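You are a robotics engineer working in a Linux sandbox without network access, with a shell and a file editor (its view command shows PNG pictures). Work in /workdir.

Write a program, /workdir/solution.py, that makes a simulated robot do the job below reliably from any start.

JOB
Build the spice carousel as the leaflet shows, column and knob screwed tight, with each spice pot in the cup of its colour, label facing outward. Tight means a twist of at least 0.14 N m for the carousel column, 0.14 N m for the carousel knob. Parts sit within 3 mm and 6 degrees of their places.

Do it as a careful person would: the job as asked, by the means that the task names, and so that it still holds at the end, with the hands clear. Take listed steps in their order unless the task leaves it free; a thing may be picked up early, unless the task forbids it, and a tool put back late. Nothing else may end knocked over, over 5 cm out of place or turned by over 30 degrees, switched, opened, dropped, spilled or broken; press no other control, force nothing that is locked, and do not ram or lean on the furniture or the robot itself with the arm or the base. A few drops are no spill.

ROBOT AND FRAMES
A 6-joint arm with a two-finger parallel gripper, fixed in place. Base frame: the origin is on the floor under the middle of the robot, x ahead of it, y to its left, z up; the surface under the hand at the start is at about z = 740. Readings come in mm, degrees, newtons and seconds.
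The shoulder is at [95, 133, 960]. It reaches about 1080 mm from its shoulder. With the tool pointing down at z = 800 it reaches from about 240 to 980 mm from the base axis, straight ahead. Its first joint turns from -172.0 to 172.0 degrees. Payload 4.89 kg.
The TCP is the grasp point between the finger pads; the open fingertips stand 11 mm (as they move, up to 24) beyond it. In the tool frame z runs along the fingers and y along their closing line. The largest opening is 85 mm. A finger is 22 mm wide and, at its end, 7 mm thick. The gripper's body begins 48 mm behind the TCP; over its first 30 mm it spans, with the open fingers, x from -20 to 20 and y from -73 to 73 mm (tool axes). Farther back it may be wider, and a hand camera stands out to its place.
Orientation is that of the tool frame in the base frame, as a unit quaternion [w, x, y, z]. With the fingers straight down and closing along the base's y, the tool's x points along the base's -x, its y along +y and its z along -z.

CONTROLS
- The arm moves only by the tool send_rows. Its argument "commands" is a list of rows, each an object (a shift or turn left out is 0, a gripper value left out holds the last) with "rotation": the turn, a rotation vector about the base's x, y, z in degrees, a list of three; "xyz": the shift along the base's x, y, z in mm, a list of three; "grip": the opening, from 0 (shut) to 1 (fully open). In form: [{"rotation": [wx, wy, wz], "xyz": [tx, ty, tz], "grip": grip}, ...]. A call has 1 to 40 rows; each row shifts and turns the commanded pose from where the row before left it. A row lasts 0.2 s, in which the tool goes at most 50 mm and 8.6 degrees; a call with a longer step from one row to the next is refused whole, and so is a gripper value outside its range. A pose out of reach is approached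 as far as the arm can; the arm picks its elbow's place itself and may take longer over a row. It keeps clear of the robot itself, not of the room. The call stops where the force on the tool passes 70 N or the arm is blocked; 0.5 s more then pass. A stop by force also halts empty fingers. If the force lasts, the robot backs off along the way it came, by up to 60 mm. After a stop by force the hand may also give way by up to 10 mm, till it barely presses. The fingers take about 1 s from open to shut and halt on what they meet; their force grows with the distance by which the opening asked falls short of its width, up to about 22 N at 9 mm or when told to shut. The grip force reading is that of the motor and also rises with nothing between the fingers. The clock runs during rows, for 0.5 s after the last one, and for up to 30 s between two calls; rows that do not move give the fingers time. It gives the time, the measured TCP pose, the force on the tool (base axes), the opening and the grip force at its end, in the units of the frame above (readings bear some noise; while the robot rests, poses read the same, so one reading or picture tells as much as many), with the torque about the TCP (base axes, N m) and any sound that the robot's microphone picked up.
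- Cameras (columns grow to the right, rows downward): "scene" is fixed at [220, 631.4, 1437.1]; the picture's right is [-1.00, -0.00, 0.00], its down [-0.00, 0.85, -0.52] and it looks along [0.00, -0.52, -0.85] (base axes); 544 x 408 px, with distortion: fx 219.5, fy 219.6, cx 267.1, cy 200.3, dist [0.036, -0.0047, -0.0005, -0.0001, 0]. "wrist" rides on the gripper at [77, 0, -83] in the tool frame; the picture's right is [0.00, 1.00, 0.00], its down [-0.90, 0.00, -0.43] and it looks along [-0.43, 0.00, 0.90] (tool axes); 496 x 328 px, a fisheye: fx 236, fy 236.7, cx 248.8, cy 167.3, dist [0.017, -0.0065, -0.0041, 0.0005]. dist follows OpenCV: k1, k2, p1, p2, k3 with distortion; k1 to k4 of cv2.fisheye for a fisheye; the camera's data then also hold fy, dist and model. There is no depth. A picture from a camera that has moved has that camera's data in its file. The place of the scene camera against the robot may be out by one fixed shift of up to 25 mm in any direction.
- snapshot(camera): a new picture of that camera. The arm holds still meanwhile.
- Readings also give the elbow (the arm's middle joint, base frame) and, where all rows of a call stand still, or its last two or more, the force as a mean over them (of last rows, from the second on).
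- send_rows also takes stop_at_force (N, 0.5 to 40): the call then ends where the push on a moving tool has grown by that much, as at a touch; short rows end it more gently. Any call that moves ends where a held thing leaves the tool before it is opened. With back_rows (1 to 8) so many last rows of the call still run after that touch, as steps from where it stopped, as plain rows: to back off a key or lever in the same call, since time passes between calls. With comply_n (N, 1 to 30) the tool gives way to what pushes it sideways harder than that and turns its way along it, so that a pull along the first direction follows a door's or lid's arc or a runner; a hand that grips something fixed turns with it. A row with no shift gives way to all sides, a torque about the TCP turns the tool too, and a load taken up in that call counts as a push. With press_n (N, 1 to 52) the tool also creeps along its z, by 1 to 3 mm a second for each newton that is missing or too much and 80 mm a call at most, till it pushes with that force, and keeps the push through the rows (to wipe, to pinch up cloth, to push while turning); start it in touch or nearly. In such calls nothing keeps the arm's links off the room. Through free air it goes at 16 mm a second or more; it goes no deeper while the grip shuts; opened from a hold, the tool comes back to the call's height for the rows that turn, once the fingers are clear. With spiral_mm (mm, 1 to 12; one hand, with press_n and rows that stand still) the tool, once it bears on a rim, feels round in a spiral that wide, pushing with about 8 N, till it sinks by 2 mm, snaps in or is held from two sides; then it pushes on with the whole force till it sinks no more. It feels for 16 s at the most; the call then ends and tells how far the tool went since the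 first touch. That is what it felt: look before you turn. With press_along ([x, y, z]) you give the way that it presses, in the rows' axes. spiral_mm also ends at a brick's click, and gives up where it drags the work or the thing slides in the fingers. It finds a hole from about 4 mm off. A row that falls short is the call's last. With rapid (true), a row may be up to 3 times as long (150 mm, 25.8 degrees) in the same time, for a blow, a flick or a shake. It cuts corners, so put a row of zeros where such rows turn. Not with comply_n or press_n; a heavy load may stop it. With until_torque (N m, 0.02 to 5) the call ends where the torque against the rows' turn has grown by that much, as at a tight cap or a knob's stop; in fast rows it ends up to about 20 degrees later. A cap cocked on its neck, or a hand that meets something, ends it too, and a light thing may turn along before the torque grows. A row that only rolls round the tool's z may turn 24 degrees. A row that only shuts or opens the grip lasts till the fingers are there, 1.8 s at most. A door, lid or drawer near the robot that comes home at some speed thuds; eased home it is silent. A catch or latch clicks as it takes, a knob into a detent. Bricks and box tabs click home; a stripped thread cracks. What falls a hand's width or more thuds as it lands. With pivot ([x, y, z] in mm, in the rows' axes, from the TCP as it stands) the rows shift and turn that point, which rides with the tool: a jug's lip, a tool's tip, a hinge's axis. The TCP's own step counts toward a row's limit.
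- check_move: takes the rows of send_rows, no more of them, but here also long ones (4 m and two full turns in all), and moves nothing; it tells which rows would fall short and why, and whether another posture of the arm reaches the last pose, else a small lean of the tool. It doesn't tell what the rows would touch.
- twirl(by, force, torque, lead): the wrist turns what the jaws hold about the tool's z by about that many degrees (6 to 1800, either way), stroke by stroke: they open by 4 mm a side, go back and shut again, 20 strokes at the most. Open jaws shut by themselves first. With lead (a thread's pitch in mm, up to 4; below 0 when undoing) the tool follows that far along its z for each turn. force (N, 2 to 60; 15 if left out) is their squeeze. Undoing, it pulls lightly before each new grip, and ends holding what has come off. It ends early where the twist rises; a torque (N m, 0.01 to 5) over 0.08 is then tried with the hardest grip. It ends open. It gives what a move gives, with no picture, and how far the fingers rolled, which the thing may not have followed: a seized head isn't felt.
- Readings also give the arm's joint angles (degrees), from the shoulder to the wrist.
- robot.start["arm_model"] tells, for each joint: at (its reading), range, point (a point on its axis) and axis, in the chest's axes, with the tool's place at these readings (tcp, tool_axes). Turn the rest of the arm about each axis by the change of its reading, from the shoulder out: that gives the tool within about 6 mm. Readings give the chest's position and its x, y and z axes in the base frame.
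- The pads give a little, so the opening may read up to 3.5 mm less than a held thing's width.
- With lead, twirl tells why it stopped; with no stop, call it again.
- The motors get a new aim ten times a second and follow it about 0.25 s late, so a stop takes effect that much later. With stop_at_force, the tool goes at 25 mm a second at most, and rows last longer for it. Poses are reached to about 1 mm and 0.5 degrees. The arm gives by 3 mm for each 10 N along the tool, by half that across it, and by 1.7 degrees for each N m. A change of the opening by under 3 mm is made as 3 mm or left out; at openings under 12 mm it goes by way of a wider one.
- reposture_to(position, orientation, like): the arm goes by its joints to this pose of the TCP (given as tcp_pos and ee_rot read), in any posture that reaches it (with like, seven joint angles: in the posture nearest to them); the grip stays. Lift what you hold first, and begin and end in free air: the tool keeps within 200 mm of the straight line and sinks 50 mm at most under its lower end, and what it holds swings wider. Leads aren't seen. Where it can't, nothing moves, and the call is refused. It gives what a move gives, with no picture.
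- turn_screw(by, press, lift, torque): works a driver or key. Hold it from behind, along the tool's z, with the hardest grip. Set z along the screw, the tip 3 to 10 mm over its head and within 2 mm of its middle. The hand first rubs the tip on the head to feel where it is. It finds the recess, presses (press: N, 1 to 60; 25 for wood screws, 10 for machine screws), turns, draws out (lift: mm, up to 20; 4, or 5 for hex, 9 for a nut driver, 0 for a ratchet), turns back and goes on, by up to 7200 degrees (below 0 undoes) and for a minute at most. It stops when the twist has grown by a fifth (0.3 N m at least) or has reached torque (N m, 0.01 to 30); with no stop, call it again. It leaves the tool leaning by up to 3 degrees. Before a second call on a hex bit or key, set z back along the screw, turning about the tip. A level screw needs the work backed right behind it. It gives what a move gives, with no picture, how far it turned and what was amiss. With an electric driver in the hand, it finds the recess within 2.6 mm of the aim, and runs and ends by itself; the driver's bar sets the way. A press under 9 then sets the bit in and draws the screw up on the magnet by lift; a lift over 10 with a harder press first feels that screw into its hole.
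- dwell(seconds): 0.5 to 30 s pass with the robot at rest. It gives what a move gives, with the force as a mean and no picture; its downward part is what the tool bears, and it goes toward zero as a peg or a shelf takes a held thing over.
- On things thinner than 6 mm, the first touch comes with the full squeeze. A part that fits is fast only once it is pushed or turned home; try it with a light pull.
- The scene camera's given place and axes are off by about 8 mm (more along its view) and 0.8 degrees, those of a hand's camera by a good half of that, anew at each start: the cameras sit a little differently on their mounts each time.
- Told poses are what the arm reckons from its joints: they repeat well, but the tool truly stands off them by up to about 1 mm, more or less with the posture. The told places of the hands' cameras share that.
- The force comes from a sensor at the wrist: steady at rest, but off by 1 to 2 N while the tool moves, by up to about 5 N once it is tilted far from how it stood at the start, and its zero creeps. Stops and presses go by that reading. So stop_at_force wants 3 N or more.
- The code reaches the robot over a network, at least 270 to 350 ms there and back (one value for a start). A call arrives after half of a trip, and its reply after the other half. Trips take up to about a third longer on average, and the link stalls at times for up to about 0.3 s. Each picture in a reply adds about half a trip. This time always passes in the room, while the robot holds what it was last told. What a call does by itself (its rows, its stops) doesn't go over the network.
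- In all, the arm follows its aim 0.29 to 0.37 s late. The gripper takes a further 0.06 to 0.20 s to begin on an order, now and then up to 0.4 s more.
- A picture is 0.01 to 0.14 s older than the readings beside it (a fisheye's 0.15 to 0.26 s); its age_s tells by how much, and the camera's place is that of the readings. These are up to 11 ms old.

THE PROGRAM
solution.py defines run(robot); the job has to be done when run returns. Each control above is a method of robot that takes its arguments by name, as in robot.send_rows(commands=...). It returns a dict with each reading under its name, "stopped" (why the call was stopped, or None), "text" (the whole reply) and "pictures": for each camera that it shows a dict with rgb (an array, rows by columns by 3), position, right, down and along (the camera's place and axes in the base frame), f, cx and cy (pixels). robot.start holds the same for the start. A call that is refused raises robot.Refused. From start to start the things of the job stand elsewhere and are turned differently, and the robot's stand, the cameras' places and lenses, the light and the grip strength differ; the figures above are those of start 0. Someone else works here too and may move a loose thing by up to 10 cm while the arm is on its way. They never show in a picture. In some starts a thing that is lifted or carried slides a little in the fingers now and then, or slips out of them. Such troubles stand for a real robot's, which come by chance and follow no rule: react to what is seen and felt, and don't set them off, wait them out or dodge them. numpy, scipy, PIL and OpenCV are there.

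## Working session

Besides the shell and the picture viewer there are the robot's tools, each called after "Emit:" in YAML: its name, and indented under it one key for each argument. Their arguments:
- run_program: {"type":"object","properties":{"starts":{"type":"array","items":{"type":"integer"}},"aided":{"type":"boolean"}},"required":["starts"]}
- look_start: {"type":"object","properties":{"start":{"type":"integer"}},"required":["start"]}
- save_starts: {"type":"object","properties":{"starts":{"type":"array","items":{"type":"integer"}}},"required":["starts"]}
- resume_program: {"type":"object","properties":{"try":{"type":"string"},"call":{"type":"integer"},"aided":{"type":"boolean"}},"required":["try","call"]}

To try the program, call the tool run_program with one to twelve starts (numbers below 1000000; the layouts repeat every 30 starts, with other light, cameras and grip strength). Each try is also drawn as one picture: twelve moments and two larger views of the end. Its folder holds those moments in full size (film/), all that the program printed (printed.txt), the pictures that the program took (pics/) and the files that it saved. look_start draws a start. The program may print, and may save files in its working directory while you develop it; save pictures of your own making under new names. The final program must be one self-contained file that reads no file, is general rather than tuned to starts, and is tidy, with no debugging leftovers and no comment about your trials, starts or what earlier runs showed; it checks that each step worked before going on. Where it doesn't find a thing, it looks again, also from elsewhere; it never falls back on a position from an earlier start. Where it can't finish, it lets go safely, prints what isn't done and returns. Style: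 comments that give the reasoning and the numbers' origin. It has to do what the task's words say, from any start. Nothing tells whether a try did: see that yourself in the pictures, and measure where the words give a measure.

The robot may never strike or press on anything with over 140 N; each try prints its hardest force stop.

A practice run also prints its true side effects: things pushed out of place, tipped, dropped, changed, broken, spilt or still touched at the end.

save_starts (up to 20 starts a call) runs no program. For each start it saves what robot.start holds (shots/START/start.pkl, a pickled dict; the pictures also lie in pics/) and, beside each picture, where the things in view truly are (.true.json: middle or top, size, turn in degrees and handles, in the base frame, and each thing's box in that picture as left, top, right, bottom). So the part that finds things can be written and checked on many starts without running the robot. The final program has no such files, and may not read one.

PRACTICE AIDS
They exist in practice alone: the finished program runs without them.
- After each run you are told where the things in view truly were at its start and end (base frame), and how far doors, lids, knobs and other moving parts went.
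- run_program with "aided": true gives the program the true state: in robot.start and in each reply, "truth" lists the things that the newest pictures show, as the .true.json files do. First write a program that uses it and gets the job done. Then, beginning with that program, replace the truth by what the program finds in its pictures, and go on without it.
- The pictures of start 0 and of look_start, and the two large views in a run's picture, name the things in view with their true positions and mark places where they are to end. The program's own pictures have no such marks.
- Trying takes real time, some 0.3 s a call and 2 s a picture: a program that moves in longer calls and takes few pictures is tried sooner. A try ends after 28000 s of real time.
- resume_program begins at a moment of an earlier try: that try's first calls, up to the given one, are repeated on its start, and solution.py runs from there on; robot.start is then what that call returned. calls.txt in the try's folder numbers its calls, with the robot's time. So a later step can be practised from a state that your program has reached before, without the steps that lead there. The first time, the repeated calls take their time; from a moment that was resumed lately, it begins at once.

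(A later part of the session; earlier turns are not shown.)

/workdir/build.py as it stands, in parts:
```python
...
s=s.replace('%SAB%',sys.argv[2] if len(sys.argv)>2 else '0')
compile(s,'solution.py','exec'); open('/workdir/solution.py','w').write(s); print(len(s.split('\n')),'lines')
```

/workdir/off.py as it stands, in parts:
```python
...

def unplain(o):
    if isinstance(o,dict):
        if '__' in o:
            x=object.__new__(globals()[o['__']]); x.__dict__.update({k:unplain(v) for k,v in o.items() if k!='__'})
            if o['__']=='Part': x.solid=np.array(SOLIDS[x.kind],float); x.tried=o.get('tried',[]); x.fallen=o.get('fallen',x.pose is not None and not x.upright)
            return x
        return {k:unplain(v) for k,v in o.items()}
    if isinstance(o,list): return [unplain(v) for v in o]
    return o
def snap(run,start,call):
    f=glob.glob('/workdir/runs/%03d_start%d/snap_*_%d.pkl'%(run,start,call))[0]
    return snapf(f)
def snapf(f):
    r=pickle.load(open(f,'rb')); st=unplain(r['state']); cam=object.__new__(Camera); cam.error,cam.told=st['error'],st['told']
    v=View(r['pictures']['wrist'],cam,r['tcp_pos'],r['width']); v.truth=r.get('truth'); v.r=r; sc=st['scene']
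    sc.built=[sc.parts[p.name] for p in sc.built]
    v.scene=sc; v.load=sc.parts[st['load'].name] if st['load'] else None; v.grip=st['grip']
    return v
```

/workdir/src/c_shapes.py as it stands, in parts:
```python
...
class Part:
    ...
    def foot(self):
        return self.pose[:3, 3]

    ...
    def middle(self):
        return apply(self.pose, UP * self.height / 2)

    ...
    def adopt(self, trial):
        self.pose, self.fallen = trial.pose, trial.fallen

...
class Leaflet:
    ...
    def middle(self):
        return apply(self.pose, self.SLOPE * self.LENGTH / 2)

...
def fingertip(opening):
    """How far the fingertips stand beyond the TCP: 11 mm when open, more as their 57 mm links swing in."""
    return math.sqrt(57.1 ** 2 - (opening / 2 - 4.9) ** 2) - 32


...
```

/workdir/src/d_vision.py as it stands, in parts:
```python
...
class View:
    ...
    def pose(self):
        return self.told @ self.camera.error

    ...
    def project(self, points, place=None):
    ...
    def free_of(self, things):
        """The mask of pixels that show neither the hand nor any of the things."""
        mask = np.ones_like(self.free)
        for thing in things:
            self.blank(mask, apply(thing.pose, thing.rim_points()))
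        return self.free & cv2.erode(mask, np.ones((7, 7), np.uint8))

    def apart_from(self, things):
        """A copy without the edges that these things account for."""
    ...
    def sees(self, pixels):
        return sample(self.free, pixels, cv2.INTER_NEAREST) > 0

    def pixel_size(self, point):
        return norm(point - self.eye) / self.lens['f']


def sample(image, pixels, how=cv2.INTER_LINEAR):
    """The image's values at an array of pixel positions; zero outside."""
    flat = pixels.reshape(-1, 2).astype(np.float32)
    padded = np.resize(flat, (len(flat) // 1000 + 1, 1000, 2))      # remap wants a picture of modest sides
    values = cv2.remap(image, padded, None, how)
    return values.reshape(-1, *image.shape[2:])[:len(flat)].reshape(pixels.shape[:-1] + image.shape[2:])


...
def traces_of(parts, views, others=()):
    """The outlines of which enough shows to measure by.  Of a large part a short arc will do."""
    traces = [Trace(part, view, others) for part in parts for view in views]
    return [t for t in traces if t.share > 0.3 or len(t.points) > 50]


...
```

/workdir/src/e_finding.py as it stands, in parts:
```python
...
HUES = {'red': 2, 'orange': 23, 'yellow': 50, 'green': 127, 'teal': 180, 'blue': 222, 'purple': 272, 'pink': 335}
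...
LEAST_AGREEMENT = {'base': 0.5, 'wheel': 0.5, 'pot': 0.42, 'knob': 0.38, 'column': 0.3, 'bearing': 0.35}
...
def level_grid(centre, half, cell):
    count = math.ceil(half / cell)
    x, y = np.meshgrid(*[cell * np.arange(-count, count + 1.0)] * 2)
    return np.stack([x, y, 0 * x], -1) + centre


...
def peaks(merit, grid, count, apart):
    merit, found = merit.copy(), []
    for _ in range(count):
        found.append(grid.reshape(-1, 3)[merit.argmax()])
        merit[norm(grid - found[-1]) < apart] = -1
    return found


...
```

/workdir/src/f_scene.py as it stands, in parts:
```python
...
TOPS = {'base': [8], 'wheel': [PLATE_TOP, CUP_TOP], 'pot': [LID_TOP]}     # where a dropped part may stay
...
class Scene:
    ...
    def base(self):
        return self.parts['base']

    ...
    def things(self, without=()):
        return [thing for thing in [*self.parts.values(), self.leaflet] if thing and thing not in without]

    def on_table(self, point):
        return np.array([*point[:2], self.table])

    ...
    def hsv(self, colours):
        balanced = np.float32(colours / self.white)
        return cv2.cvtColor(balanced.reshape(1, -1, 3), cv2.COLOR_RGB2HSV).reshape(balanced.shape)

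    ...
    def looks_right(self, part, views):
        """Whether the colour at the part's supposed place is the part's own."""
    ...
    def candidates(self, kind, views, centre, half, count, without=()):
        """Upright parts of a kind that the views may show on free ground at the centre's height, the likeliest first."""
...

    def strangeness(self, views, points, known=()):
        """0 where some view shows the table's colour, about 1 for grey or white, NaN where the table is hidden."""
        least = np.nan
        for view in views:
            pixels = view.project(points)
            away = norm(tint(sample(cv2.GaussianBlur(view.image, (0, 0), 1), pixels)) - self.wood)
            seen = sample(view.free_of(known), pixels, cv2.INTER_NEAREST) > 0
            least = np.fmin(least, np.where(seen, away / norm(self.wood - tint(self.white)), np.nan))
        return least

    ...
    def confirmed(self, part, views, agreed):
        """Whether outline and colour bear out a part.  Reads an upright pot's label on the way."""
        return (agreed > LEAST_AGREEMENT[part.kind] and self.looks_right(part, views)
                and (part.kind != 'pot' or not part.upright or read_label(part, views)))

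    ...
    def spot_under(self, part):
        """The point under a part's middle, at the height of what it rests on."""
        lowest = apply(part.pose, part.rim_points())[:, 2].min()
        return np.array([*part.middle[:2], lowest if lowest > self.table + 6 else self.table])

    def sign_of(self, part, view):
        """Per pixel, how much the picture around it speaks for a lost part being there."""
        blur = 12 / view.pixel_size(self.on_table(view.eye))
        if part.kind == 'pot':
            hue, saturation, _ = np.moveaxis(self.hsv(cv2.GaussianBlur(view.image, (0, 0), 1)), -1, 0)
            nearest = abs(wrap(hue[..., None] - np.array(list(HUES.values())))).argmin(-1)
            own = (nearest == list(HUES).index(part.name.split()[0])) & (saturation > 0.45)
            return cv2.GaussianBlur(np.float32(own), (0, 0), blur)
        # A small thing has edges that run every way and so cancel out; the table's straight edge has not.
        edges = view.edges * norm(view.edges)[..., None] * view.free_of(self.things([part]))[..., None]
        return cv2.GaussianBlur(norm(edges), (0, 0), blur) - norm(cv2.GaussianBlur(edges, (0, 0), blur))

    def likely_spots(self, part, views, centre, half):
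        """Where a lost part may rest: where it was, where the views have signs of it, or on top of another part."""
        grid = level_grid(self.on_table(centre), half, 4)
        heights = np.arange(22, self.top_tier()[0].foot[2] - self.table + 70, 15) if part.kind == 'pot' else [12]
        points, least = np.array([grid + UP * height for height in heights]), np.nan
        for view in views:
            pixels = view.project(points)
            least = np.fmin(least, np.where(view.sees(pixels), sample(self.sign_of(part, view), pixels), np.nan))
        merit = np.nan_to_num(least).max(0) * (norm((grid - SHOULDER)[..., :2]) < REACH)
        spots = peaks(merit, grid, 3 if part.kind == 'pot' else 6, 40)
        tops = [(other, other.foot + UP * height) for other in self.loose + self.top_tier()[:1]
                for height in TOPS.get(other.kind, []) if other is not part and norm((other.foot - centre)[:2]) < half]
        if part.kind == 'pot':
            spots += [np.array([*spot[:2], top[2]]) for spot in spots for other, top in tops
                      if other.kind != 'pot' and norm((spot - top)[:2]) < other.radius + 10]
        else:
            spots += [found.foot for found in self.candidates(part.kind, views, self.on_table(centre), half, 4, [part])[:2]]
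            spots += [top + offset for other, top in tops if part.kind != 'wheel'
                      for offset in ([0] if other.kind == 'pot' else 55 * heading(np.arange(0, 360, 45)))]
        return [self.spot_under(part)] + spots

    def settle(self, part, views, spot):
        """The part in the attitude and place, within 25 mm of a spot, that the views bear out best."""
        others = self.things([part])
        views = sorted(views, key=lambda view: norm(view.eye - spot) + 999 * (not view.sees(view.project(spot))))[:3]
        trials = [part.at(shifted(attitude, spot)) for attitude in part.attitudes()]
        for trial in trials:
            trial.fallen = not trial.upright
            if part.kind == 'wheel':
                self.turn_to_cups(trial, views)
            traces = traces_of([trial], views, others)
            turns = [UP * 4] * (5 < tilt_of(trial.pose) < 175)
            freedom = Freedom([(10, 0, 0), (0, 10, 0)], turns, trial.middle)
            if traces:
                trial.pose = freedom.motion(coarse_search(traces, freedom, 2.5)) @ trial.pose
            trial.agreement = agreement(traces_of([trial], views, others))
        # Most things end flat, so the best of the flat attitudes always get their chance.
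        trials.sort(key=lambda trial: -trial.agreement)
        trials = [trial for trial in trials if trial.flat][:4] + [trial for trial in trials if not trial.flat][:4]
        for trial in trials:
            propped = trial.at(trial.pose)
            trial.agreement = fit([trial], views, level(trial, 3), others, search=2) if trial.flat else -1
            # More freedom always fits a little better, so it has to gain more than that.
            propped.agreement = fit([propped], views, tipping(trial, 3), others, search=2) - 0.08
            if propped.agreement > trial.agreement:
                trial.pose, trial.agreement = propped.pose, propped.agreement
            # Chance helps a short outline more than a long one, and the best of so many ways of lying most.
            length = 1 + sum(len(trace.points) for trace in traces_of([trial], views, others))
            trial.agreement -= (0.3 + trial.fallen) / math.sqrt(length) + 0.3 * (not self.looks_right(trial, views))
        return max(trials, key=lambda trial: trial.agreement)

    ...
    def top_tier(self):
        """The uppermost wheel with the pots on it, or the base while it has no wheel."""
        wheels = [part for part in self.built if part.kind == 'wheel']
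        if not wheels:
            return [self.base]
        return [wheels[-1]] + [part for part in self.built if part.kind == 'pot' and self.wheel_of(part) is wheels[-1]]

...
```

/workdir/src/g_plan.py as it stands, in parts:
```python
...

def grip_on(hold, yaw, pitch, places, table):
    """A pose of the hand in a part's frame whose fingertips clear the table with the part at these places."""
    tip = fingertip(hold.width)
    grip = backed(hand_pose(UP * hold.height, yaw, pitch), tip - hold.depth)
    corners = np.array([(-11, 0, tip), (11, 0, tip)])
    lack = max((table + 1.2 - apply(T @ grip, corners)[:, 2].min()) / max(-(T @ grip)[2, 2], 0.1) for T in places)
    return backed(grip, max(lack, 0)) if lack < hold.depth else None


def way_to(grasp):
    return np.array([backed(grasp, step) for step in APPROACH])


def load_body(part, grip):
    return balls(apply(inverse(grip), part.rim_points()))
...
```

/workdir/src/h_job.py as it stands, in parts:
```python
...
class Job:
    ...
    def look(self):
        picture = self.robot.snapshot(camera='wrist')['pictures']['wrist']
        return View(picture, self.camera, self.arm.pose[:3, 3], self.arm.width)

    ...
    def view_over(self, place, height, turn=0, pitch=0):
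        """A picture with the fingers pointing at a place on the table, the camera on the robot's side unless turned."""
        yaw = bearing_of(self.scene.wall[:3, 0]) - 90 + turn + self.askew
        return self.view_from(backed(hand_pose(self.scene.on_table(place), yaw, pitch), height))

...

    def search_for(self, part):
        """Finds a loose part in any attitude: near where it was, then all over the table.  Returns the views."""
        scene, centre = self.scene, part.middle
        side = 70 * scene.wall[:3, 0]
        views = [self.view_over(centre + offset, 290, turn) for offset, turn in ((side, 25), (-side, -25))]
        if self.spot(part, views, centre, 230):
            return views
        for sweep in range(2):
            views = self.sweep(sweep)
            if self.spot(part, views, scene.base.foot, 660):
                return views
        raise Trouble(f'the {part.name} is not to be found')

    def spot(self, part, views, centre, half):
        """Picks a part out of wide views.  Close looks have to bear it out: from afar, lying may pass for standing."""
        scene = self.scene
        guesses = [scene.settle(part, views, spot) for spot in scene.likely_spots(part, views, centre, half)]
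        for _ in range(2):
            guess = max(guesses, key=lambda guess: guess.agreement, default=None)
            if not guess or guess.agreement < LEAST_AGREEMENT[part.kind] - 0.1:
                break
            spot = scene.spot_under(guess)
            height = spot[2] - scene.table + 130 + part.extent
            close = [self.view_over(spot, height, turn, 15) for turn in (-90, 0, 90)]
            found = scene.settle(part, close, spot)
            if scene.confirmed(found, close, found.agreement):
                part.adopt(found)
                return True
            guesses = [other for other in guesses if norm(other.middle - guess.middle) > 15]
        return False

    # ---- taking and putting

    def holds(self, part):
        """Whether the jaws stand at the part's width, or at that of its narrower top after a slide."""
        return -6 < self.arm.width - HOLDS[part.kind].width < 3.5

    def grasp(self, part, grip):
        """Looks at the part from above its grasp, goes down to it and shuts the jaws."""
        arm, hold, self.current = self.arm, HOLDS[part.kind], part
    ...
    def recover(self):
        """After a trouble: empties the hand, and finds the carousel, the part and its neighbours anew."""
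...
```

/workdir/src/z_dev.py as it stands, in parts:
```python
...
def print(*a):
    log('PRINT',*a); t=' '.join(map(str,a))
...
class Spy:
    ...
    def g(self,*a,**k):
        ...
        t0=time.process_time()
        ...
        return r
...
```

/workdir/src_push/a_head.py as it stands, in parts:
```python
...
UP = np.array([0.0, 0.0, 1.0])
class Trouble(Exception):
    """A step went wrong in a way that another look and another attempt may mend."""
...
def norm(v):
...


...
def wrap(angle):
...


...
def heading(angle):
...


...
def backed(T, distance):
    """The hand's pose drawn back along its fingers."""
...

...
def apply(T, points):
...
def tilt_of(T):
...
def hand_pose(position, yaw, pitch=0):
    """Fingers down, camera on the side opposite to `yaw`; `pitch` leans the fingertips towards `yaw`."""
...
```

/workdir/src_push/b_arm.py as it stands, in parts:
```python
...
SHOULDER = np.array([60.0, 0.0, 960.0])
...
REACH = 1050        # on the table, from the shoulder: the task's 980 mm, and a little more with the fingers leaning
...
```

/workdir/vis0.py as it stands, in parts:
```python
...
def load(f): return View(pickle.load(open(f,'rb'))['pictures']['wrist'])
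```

View /workdir/o.png

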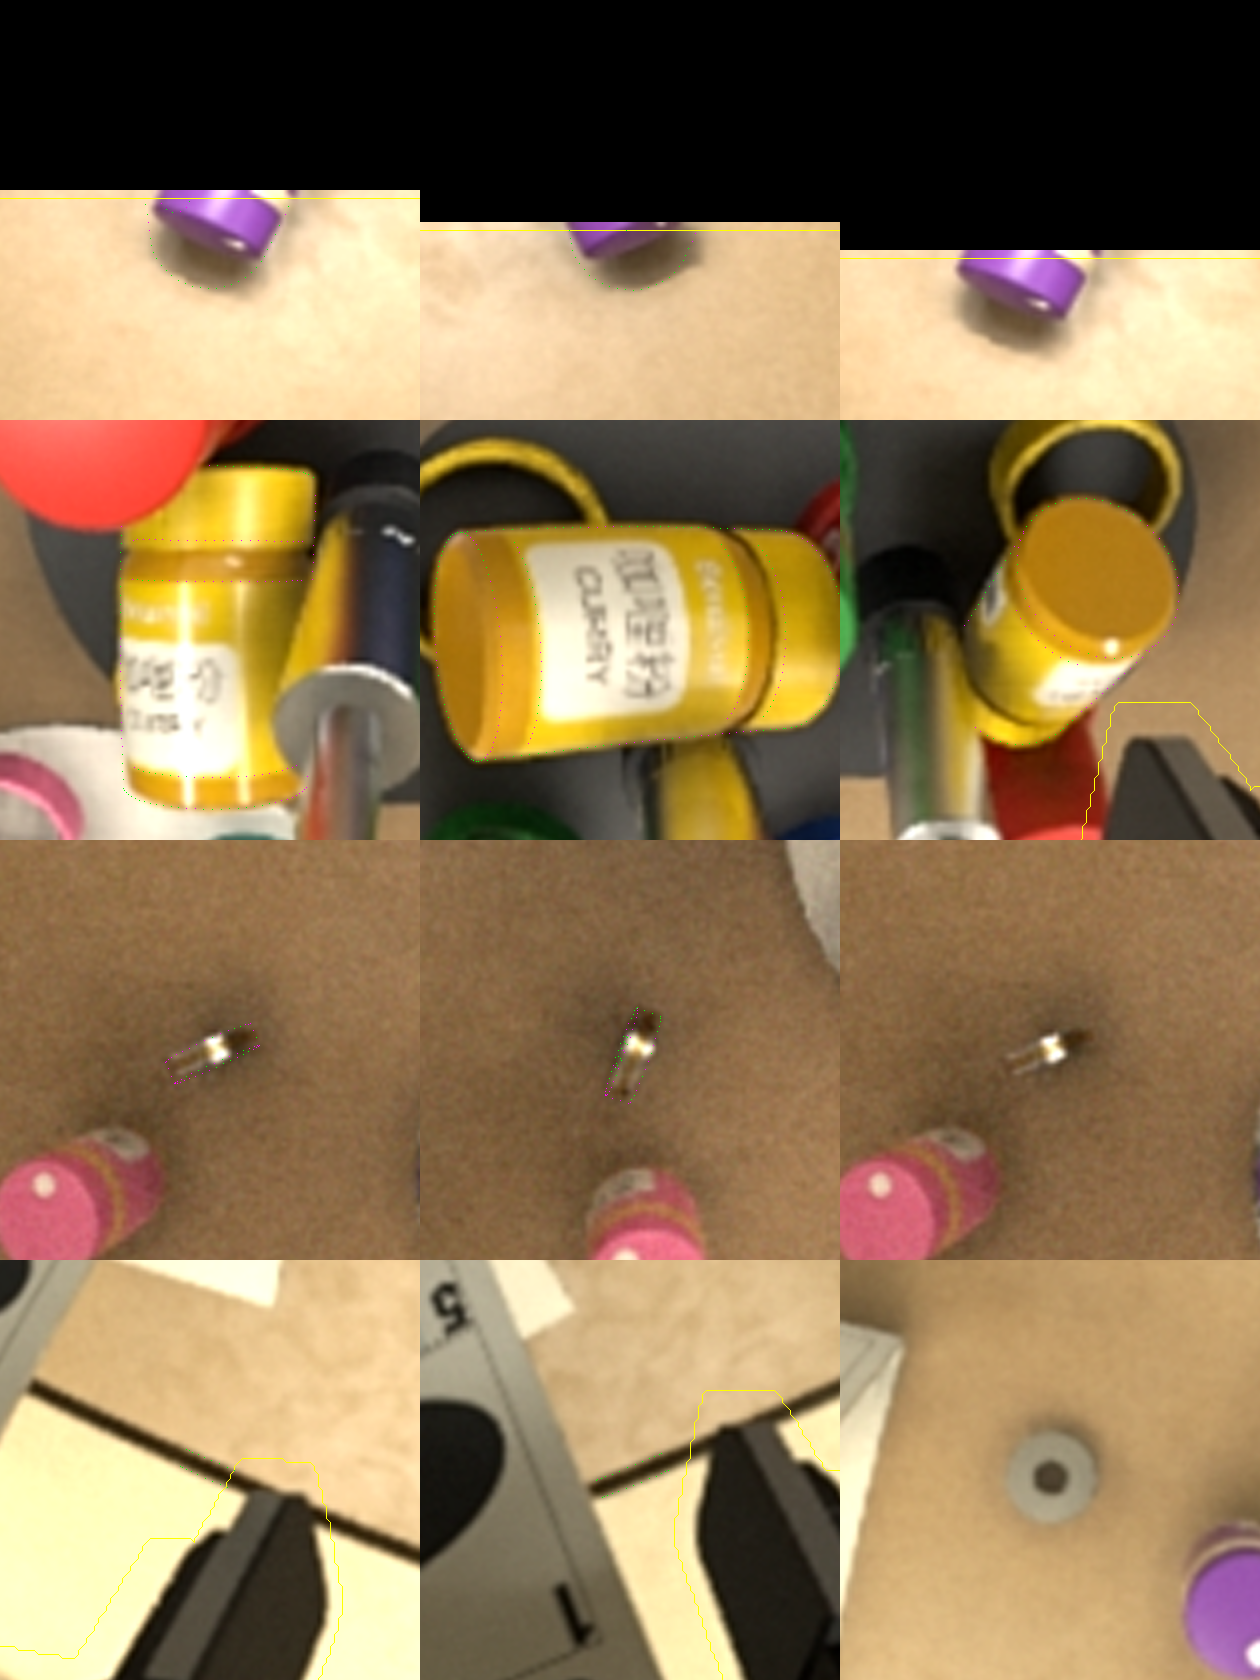

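```bash
cd /workdir; python3 - <<'E'
def rep(a,b):
    global s
    assert s.count(a)==1,(s.count(a),a); s=s.replace(a,b)
p='src/f_scene.py'; s=open(p).read()
a=s.index("    def sign_of("); b=s.index("    def settle(")
s=s[:a]+'''    def sign_of(self, part, view):
        """Per pixel, how much the picture around it speaks for a lost part being there."""
        blur = max(12, part.radius / 2) / view.pixel_size(self.on_table(view.eye))
        if part.kind == 'pot':
            hue, saturation, _ = np.moveaxis(self.hsv(cv2.GaussianBlur(view.image, (0, 0), 1)), -1, 0)
            nearest = abs(wrap(hue[..., None] - np.array(list(HUES.values())))).argmin(-1)
            own = (nearest == list(HUES).index(part.name.split()[0])) & (saturation > 0.45)
            return cv2.GaussianBlur(np.float32(own), (0, 0), blur)
        # A small thing has edges that run every way and so cancel out; the table's straight edge has not.
        edges = view.edges * norm(view.edges)[..., None] * view.free_of(self.things([part]))[..., None]
        return cv2.GaussianBlur(norm(edges), (0, 0), blur) - norm(cv2.GaussianBlur(edges, (0, 0), blur))

    def likely_spots(self, part, views, centre, half):
        """Where a lost part may rest: where all views have signs of it, the strongest first, or on another part."""
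        grid = level_grid(self.on_table(centre), half, 4)
        heights = np.arange(22, self.top_tier()[0].foot[2] - self.table + 70, 15) if part.kind == 'pot' else [12]
        points, least = np.array([grid + UP * height for height in heights]), np.nan
        for view in views:
            pixels = view.project(points)
            least = np.fmin(least, np.where(view.sees(pixels), sample(self.sign_of(part, view), pixels), np.nan))
        merit = np.nan_to_num(least).max(0) * (norm((grid - SHOULDER)[..., :2]) < REACH)
        spots = peaks(merit, grid, 2 + half // 150, 40)
        tops = [(other, other.foot + UP * height) for other in self.loose + self.top_tier()[:1]
                for height in TOPS.get(other.kind, []) if other is not part]
        if part.kind == 'pot':
            spots += [np.array([*spot[:2], top[2]]) for spot in spots for other, top in tops
                      if other.kind != 'pot' and norm((spot - top)[:2]) < other.radius + 10]
        else:
            spots += [found.foot for found in self.candidates(part.kind, views, self.on_table(centre), half, 4, [part])[:2]]
            spots += [top + offset for other, top in tops if part.kind != 'wheel'
                      for offset in ([0] if other.kind == 'pot' else 55 * heading(np.arange(0, 360, 45)))]
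        return [spot for spot in spots + [centre] if abs(spot - centre)[:2].max() < half + 5]

    def guesses(self, part, views, centre, half, trust=0.0):
        """Poses that a lost part may have, the likeliest first.  `trust` is a head start for its strongest sign."""
        views = [view.apart_from(self.things([part])) for view in views]
        trials = [self.settle(part, views, spot) for spot in self.likely_spots(part, views, centre, half)]
        trials[0].agreement += trust
        found = []
        for trial in sorted(trials, key=lambda trial: -trial.agreement):
            if all(norm(trial.middle - other.middle) > 30 for other in found):
                found.append(trial)
        return found

'''+s[b:]
rep('''            length = 1 + sum(len(trace.points) for trace in traces_of([trial], views, others))
            trial.agreement -= (0.3 + trial.fallen) / math.sqrt(length) + 0.3 * (not self.looks_right(trial, views))
''','''            traces = traces_of([trial], views, others)
            chance = (0.3 + trial.fallen) / math.sqrt(1 + sum(len(trace.points) for trace in traces))
            trial.agreement *= min(1, sum(trace.share for trace in traces))
            trial.agreement -= chance + 0.3 * (not self.looks_right(trial, views))
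''')
rep('''        return (agreed > LEAST_AGREEMENT[part.kind] and self.looks_right(part, views)
''','''        faint = part.kind == 'pot' and part.fallen      # the bands hardly show on red and yellow
        return (agreed > LEAST_AGREEMENT[part.kind] - 0.12 * faint and self.looks_right(part, views)
''')
rep('''    def strangeness(self, views, points, known=()):
        """0 where some view shows the table's colour, about 1 for grey or white, NaN where the table is hidden."""''','''    def strangeness(self, views, points):
        """0 where some view shows the table's colour, about 1 for grey or white, NaN where none looks."""''')
rep('''            seen = sample(view.free_of(known), pixels, cv2.INTER_NEAREST) > 0
            least = np.fmin(least, np.where(seen, away''','''            least = np.fmin(least, np.where(view.sees(pixels), away''')
open(p,'w').write(s)

p='src/h_job.py'; s=open(p).read()
a=s.index("    def search_for("); b=s.index("    # ---- taking and putting")
s=s[:a]+'''    def search_for(self, part):
        """Finds a loose part in any attitude: near where it was, then all over the table.  Returns the views."""
        scene, centre = self.scene, self.scene.spot_under(part)
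        side = 70 * scene.wall[:3, 0]
        views = [self.view_over(centre + offset, 290, turn) for offset, turn in ((side, 25), (-side, -25))]
        if self.spot(part, views, centre, 230):
            return views
        for sweep in range(2):
            views = self.sweep(sweep)
            if self.spot(part, views, scene.base.foot, 660):
                return views
        raise Trouble(f'the {part.name} is not to be found')

    def spot(self, part, views, centre, half):
        """Picks a part out of wide views.  Close looks have to bear it out: from afar, lying may pass for standing."""
        scene = self.scene
        # Chrome that mirrors the table has next to no outline from afar, but its glint is worth a look.
        for guess in scene.guesses(part, views, centre, half, trust=0.3)[:3]:
            if guess.agreement < LEAST_AGREEMENT[part.kind] - 0.1:
                break
            spot = scene.spot_under(guess)
            height = spot[2] - scene.table + 130 + part.extent
            close = [self.view_over(spot, height, turn, 15) for turn in (-90, 0, 90)]
            found = scene.guesses(part, close, spot, 50)[0]
            if scene.confirmed(found, close, found.agreement):
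                part.adopt(found)
                return True
        return False

'''+s[b:]
open(p,'w').write(s)

p='src/g_plan.py'; s=open(p).read()
a=s.index("def grip_on("); b=s.index("def way_to(")
s=s[:a]+'''def grip_on(hold, yaw, pitch, places, table):
    """A pose of the hand in a part's frame whose fingertips clear the table with the part at these places."""
    tip = fingertip(hold.width)
    corners = np.array([(-11, 0, tip), (11, 0, tip)])

    def lack(grip):
        return max(0, *((table + 1.2 - apply(T @ grip, corners)[:, 2].min()) / max(-(T @ grip)[2, 2], 0.1) for T in places))
    # Leaning fingers get at a low part only with their lower corners, 8 mm off the pads' middle.
    centred = backed(hand_pose(UP * hold.height, yaw, pitch), tip - hold.depth)
    grip = min((centred @ pose((aside, 0, 0)) for aside in (0, 8, -8)), key=lambda grip: lack(grip) // 1)
    return backed(grip, lack(grip)) if lack(grip) < hold.depth else None


'''+s[b:]
open(p,'w').write(s)

# resume support in the dev harness
p='build.py'; s=open(p).read()
rep("compile(s,","""if len(sys.argv)>3:
    import pickle,base64
    S={}
    for f in sys.argv[3:]:
        r=pickle.load(open(f.split(':')[0],'rb')); S[tuple(r['tcp_pos'])]=(r['state'],f.split(':')[1])
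    s+='\\nimport base64\\nSTATES=pickle.loads(base64.b64decode(%r))\\n'%base64.b64encode(pickle.dumps(S))+open('/workdir/resume_dev.py').read()
compile(s,""")
open(p,'w').write(s)
open('resume_dev.py','w').write('''
def unplain(o):
    if isinstance(o,dict):
        if '__' in o:
            x=object.__new__(globals()[o['__']]); x.__dict__.update({k:unplain(v) for k,v in o.items() if k!='__'}); return x
        return {k:unplain(v) for k,v in o.items()}
    if isinstance(o,list): return [unplain(v) for v in o]
    return o
def gtk(self):
    st,name=STATES[min(STATES,key=lambda k:norm(self.arm.pose[:3,3]-k))]; st=unplain(st); sc=self.scene=st['scene']
    sc.built=[sc.parts[p.name] for p in sc.built]; self.camera.error,self.camera.told=st['error'],st['told']
    self.current=sc.parts[name.replace('_',' ')]
    _m=self.missing; self.missing=lambda:[] if self.current in sc.built and DEV.setdefault('part',name.replace('_',' ')) in [p.name for p in sc.built] else _m()
    try: self.recover()
    except Trouble as e: print('resume',e)
Job.get_to_know=gtk
''')
E
cat > bench.py <<'E'
from off import *
C=pickle.load(open('bench.pkl','rb'))
ids=[int(x) for x in sys.argv[1:]] if len(sys.argv)>1 and '/' not in sys.argv[1] else list(range(len(C)))[int(sys.argv[1][0])::2]
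def desc(g,t): return 'e%3.0f dz%3.0f t%3.0f a%.2f'%(norm((g.middle-t['centre'])[:2]),g.middle[2]-t['centre'][2],tilt_of(g.pose),g.agreement)
for i in ids:
    c=C[i]
    if i in (37,52): continue
    V=[snapf(f) for f in c['wide']]; sc=V[-1].scene; p=sc.parts[c['name']]; t=c['truth']; t0=time.time()
    G=sc.guesses(p,V,sc.spot_under(p),230,.3)
    k=[n for n,g in enumerate(G) if norm((g.middle-t['centre'])[:2])<45]; bad=[g for n,g in enumerate(G) if n not in k]
    out='%2d %s z%3.0f t%3d | %s | false %.2f'%(i,p.name.ljust(14),t['centre'][2]-740,t['tilt'],'#%d '%k[0]+desc(G[k[0]],t) if k else 'MISSED',bad[0].agreement if bad else 0)
    if c['close']:
        K=[snapf(f) for f in c['close']]; aim=np.mean([v.tool[:3,3] for v in K[::2]],0)
        there=norm((aim-t['centre'])[:2])<60 and k
        f=sc.guesses(p,K,sc.spot_under(G[k[0]]) if there else sc.on_table(aim),50)[0]; out+=(' | ' if there else ' | elsewhere ')+desc(f,t)+' '+str(sc.confirmed(f,K,f.agreement))
    print(out,'%.0fs'%(time.time()-t0),flush=True)
E
(timeout 570 python3 bench.py 34 54 61 62 50 51 15 21 35 20 14 > b0.txt 2>&1 &) ; timeout 570 python3 bench.py 6 23 24 36 38 43 49 53 59 65 13 > b1.txt 2>&1; while pgrep -f bench.py >/dev/null; do sleep 3; done; cat b0.txt b1.txt | sort -n
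```

```text
 6 knob           z 18 t  0 | #0 e  2 dz -0 t180 a0.99 | false 0.38 | e  1 dz -0 t  0 a0.70 True 52s
13 knob           z 18 t  0 | #0 e  1 dz -0 t  0 a1.12 | false 0.27 | e  1 dz -0 t  0 a0.66 True 51s
15 column         z 13 t 90 | #1 e  1 dz -0 t 90 a0.39 | false 0.48 | e  1 dz -0 t 90 a0.37 True 55s
20 black wheel    z 38 t  0 | #0 e  1 dz -1 t  0 a0.68 | false 0.38 | e  1 dz -2 t  0 a0.72 True 143s
21 column         z 13 t 90 | #1 e  3 dz -0 t 90 a0.37 | false 0.48 | e  0 dz -0 t 90 a0.45 True 66s
23 red pot        z 22 t 90 | #0 e  1 dz -0 t 90 a0.69 | false 0.00 | e  1 dz -0 t 90 a0.56 True 38s
24 red pot        z 22 t 90 | #0 e  1 dz -0 t 90 a0.70 | false 0.20 | e  1 dz -0 t 90 a0.51 True 29s
34 purple pot     z 22 t 90 | #0 e 31 dz 15 t  0 a0.91 | false 0.02 | e  0 dz -0 t 90 a0.69 True 33s
35 first bearing  z 18 t  5 | #0 e  2 dz -4 t  0 a0.82 | false 0.79 | e  1 dz  1 t  4 a0.68 True 45s
36 green pot      z 22 t 90 | #0 e  1 dz  1 t 90 a0.69 | false 0.10 | e  1 dz  1 t 90 a0.50 True 41s
38 first bearing  z  4 t180 | #0 e  0 dz  1 t  0 a1.00 | false 0.43 | e  1 dz  1 t  0 a0.74 True 19s
43 first bearing  z  4 t180 | #0 e  2 dz  0 t  0 a0.90 | false 0.32 | elsewhere e 91 dz 14 t 90 a0.26 False 28s
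49 column         z 61 t  0 | #0 e  0 dz -0 t  0 a0.70 | false 0.18 | e  1 dz -0 t  0 a0.54 True 45s
50 blue pot       z 36 t 61 | #0 e  1 dz  0 t 61 a0.96 | false 0.21 | elsewhere e  1 dz -1 t 61 a0.64 True 69s
51 first bearing  z 78 t  0 | #0 e  1 dz -1 t  0 a0.60 | false 0.49 | elsewhere e143 dz-57 t 90 a0.16 False 25s
53 first bearing  z  4 t180 | #0 e  1 dz  1 t  0 a1.04 | false 0.37 | e  0 dz  1 t  0 a0.73 True 27s
54 yellow pot     z 64 t112 | #0 e 26 dz-27 t  0 a0.67 | false 0.06 | elsewhere e  0 dz  0 t113 a0.35 True 76s
59 first bearing  z  4 t  0 | #0 e  1 dz  0 t  0 a0.82 | false 0.29 | e  1 dz  0 t  0 a0.67 True 18s
61 second bearing z 17 t 90 | #0 e  2 dz  1 t 90 a0.44 | false 0.43 | elsewhere e213 dz  1 t 90 a0.18 False 24s
62 first bearing  z  4 t  0 | #0 e  1 dz  1 t  0 a0.91 | false 0.72 | e  0 dz  1 t  0 a0.71 True 18s
65 black wheel    z 20 t  3 | #0 e  0 dz -6 t  0 a0.76 | false 0.17 | e  0 dz -1 t  3 a0.72 True 208s
```

```bash
cd /workdir; ls; ls src; wc -l src/*.py solution.py; cat build.py; cat resume_dev.py
```

```text
b0.txt
b1.txt
bench.pkl
bench.py
bench_make.py
build.py
cal5.npy
cam.py
collect.py
collect_run.py
data16.py
lab.py
labdata.py
lay.py
lg.sh
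lib0.py
mc.py
mc1.txt
mc2.txt
mclib.py
mont.py
o.png
off.py
pics
resume_dev.py
runs
shots
snaps.py
solution.py
src
src_016
src_022
src_024
src_025
src_push
start0
t.py
t2.py
v
vis0.py
a_head.py
b_arm.py
c_shapes.py
d_vision.py
e_finding.py
f_scene.py
g_plan.py
h_job.py
z_dev.py
   100 src/a_head.py
   127 src/b_arm.py
   222 src/c_shapes.py
   265 src/d_vision.py
   107 src/e_finding.py
   376 src/f_scene.py
   154 src/g_plan.py
   588 src/h_job.py
   126 src/z_dev.py
  1894 solution.py
  3959 total
import glob,sys
fs=sorted(glob.glob('/workdir/src/[a-y]_*.py'))+(['/workdir/src/z_dev.py'] if 'dev' in sys.argv else [])
s=''.join(open(f).read() for f in fs)
s=s.replace('%SAB%',sys.argv[2] if len(sys.argv)>2 else '0')
if len(sys.argv)>3:
    import pickle,base64
    S={}
    for f in sys.argv[3:]:
        r=pickle.load(open(f.split(':')[0],'rb')); S[tuple(r['tcp_pos'])]=(r['state'],f.split(':')[1])
    s+='\nimport base64\nSTATES=pickle.loads(base64.b64decode(%r))\n'%base64.b64encode(pickle.dumps(S))+open('/workdir/resume_dev.py').read()
compile(s,'solution.py','exec'); open('/workdir/solution.py','w').write(s); print(len(s.split('\n')),'lines')

def unplain(o):
    if isinstance(o,dict):
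        if '__' in o:
            x=object.__new__(globals()[o['__']]); x.__dict__.update({k:unplain(v) for k,v in o.items() if k!='__'}); return x
        return {k:unplain(v) for k,v in o.items()}
    if isinstance(o,list): return [unplain(v) for v in o]
    return o
def gtk(self):
    st,name=STATES[min(STATES,key=lambda k:norm(self.arm.pose[:3,3]-k))]; st=unplain(st); sc=self.scene=st['scene']
    sc.built=[sc.parts[p.name] for p in sc.built]; self.camera.error,self.camera.told=st['error'],st['told']
    self.current=sc.parts[name.replace('_',' ')]
    _m=self.missing; self.missing=lambda:[] if self.current in sc.built and DEV.setdefault('part',name.replace('_',' ')) in [p.name for p in sc.built] else _m()
    try: self.recover()
    except Trouble as e: print('resume',e)
Job.get_to_know=gtk
```

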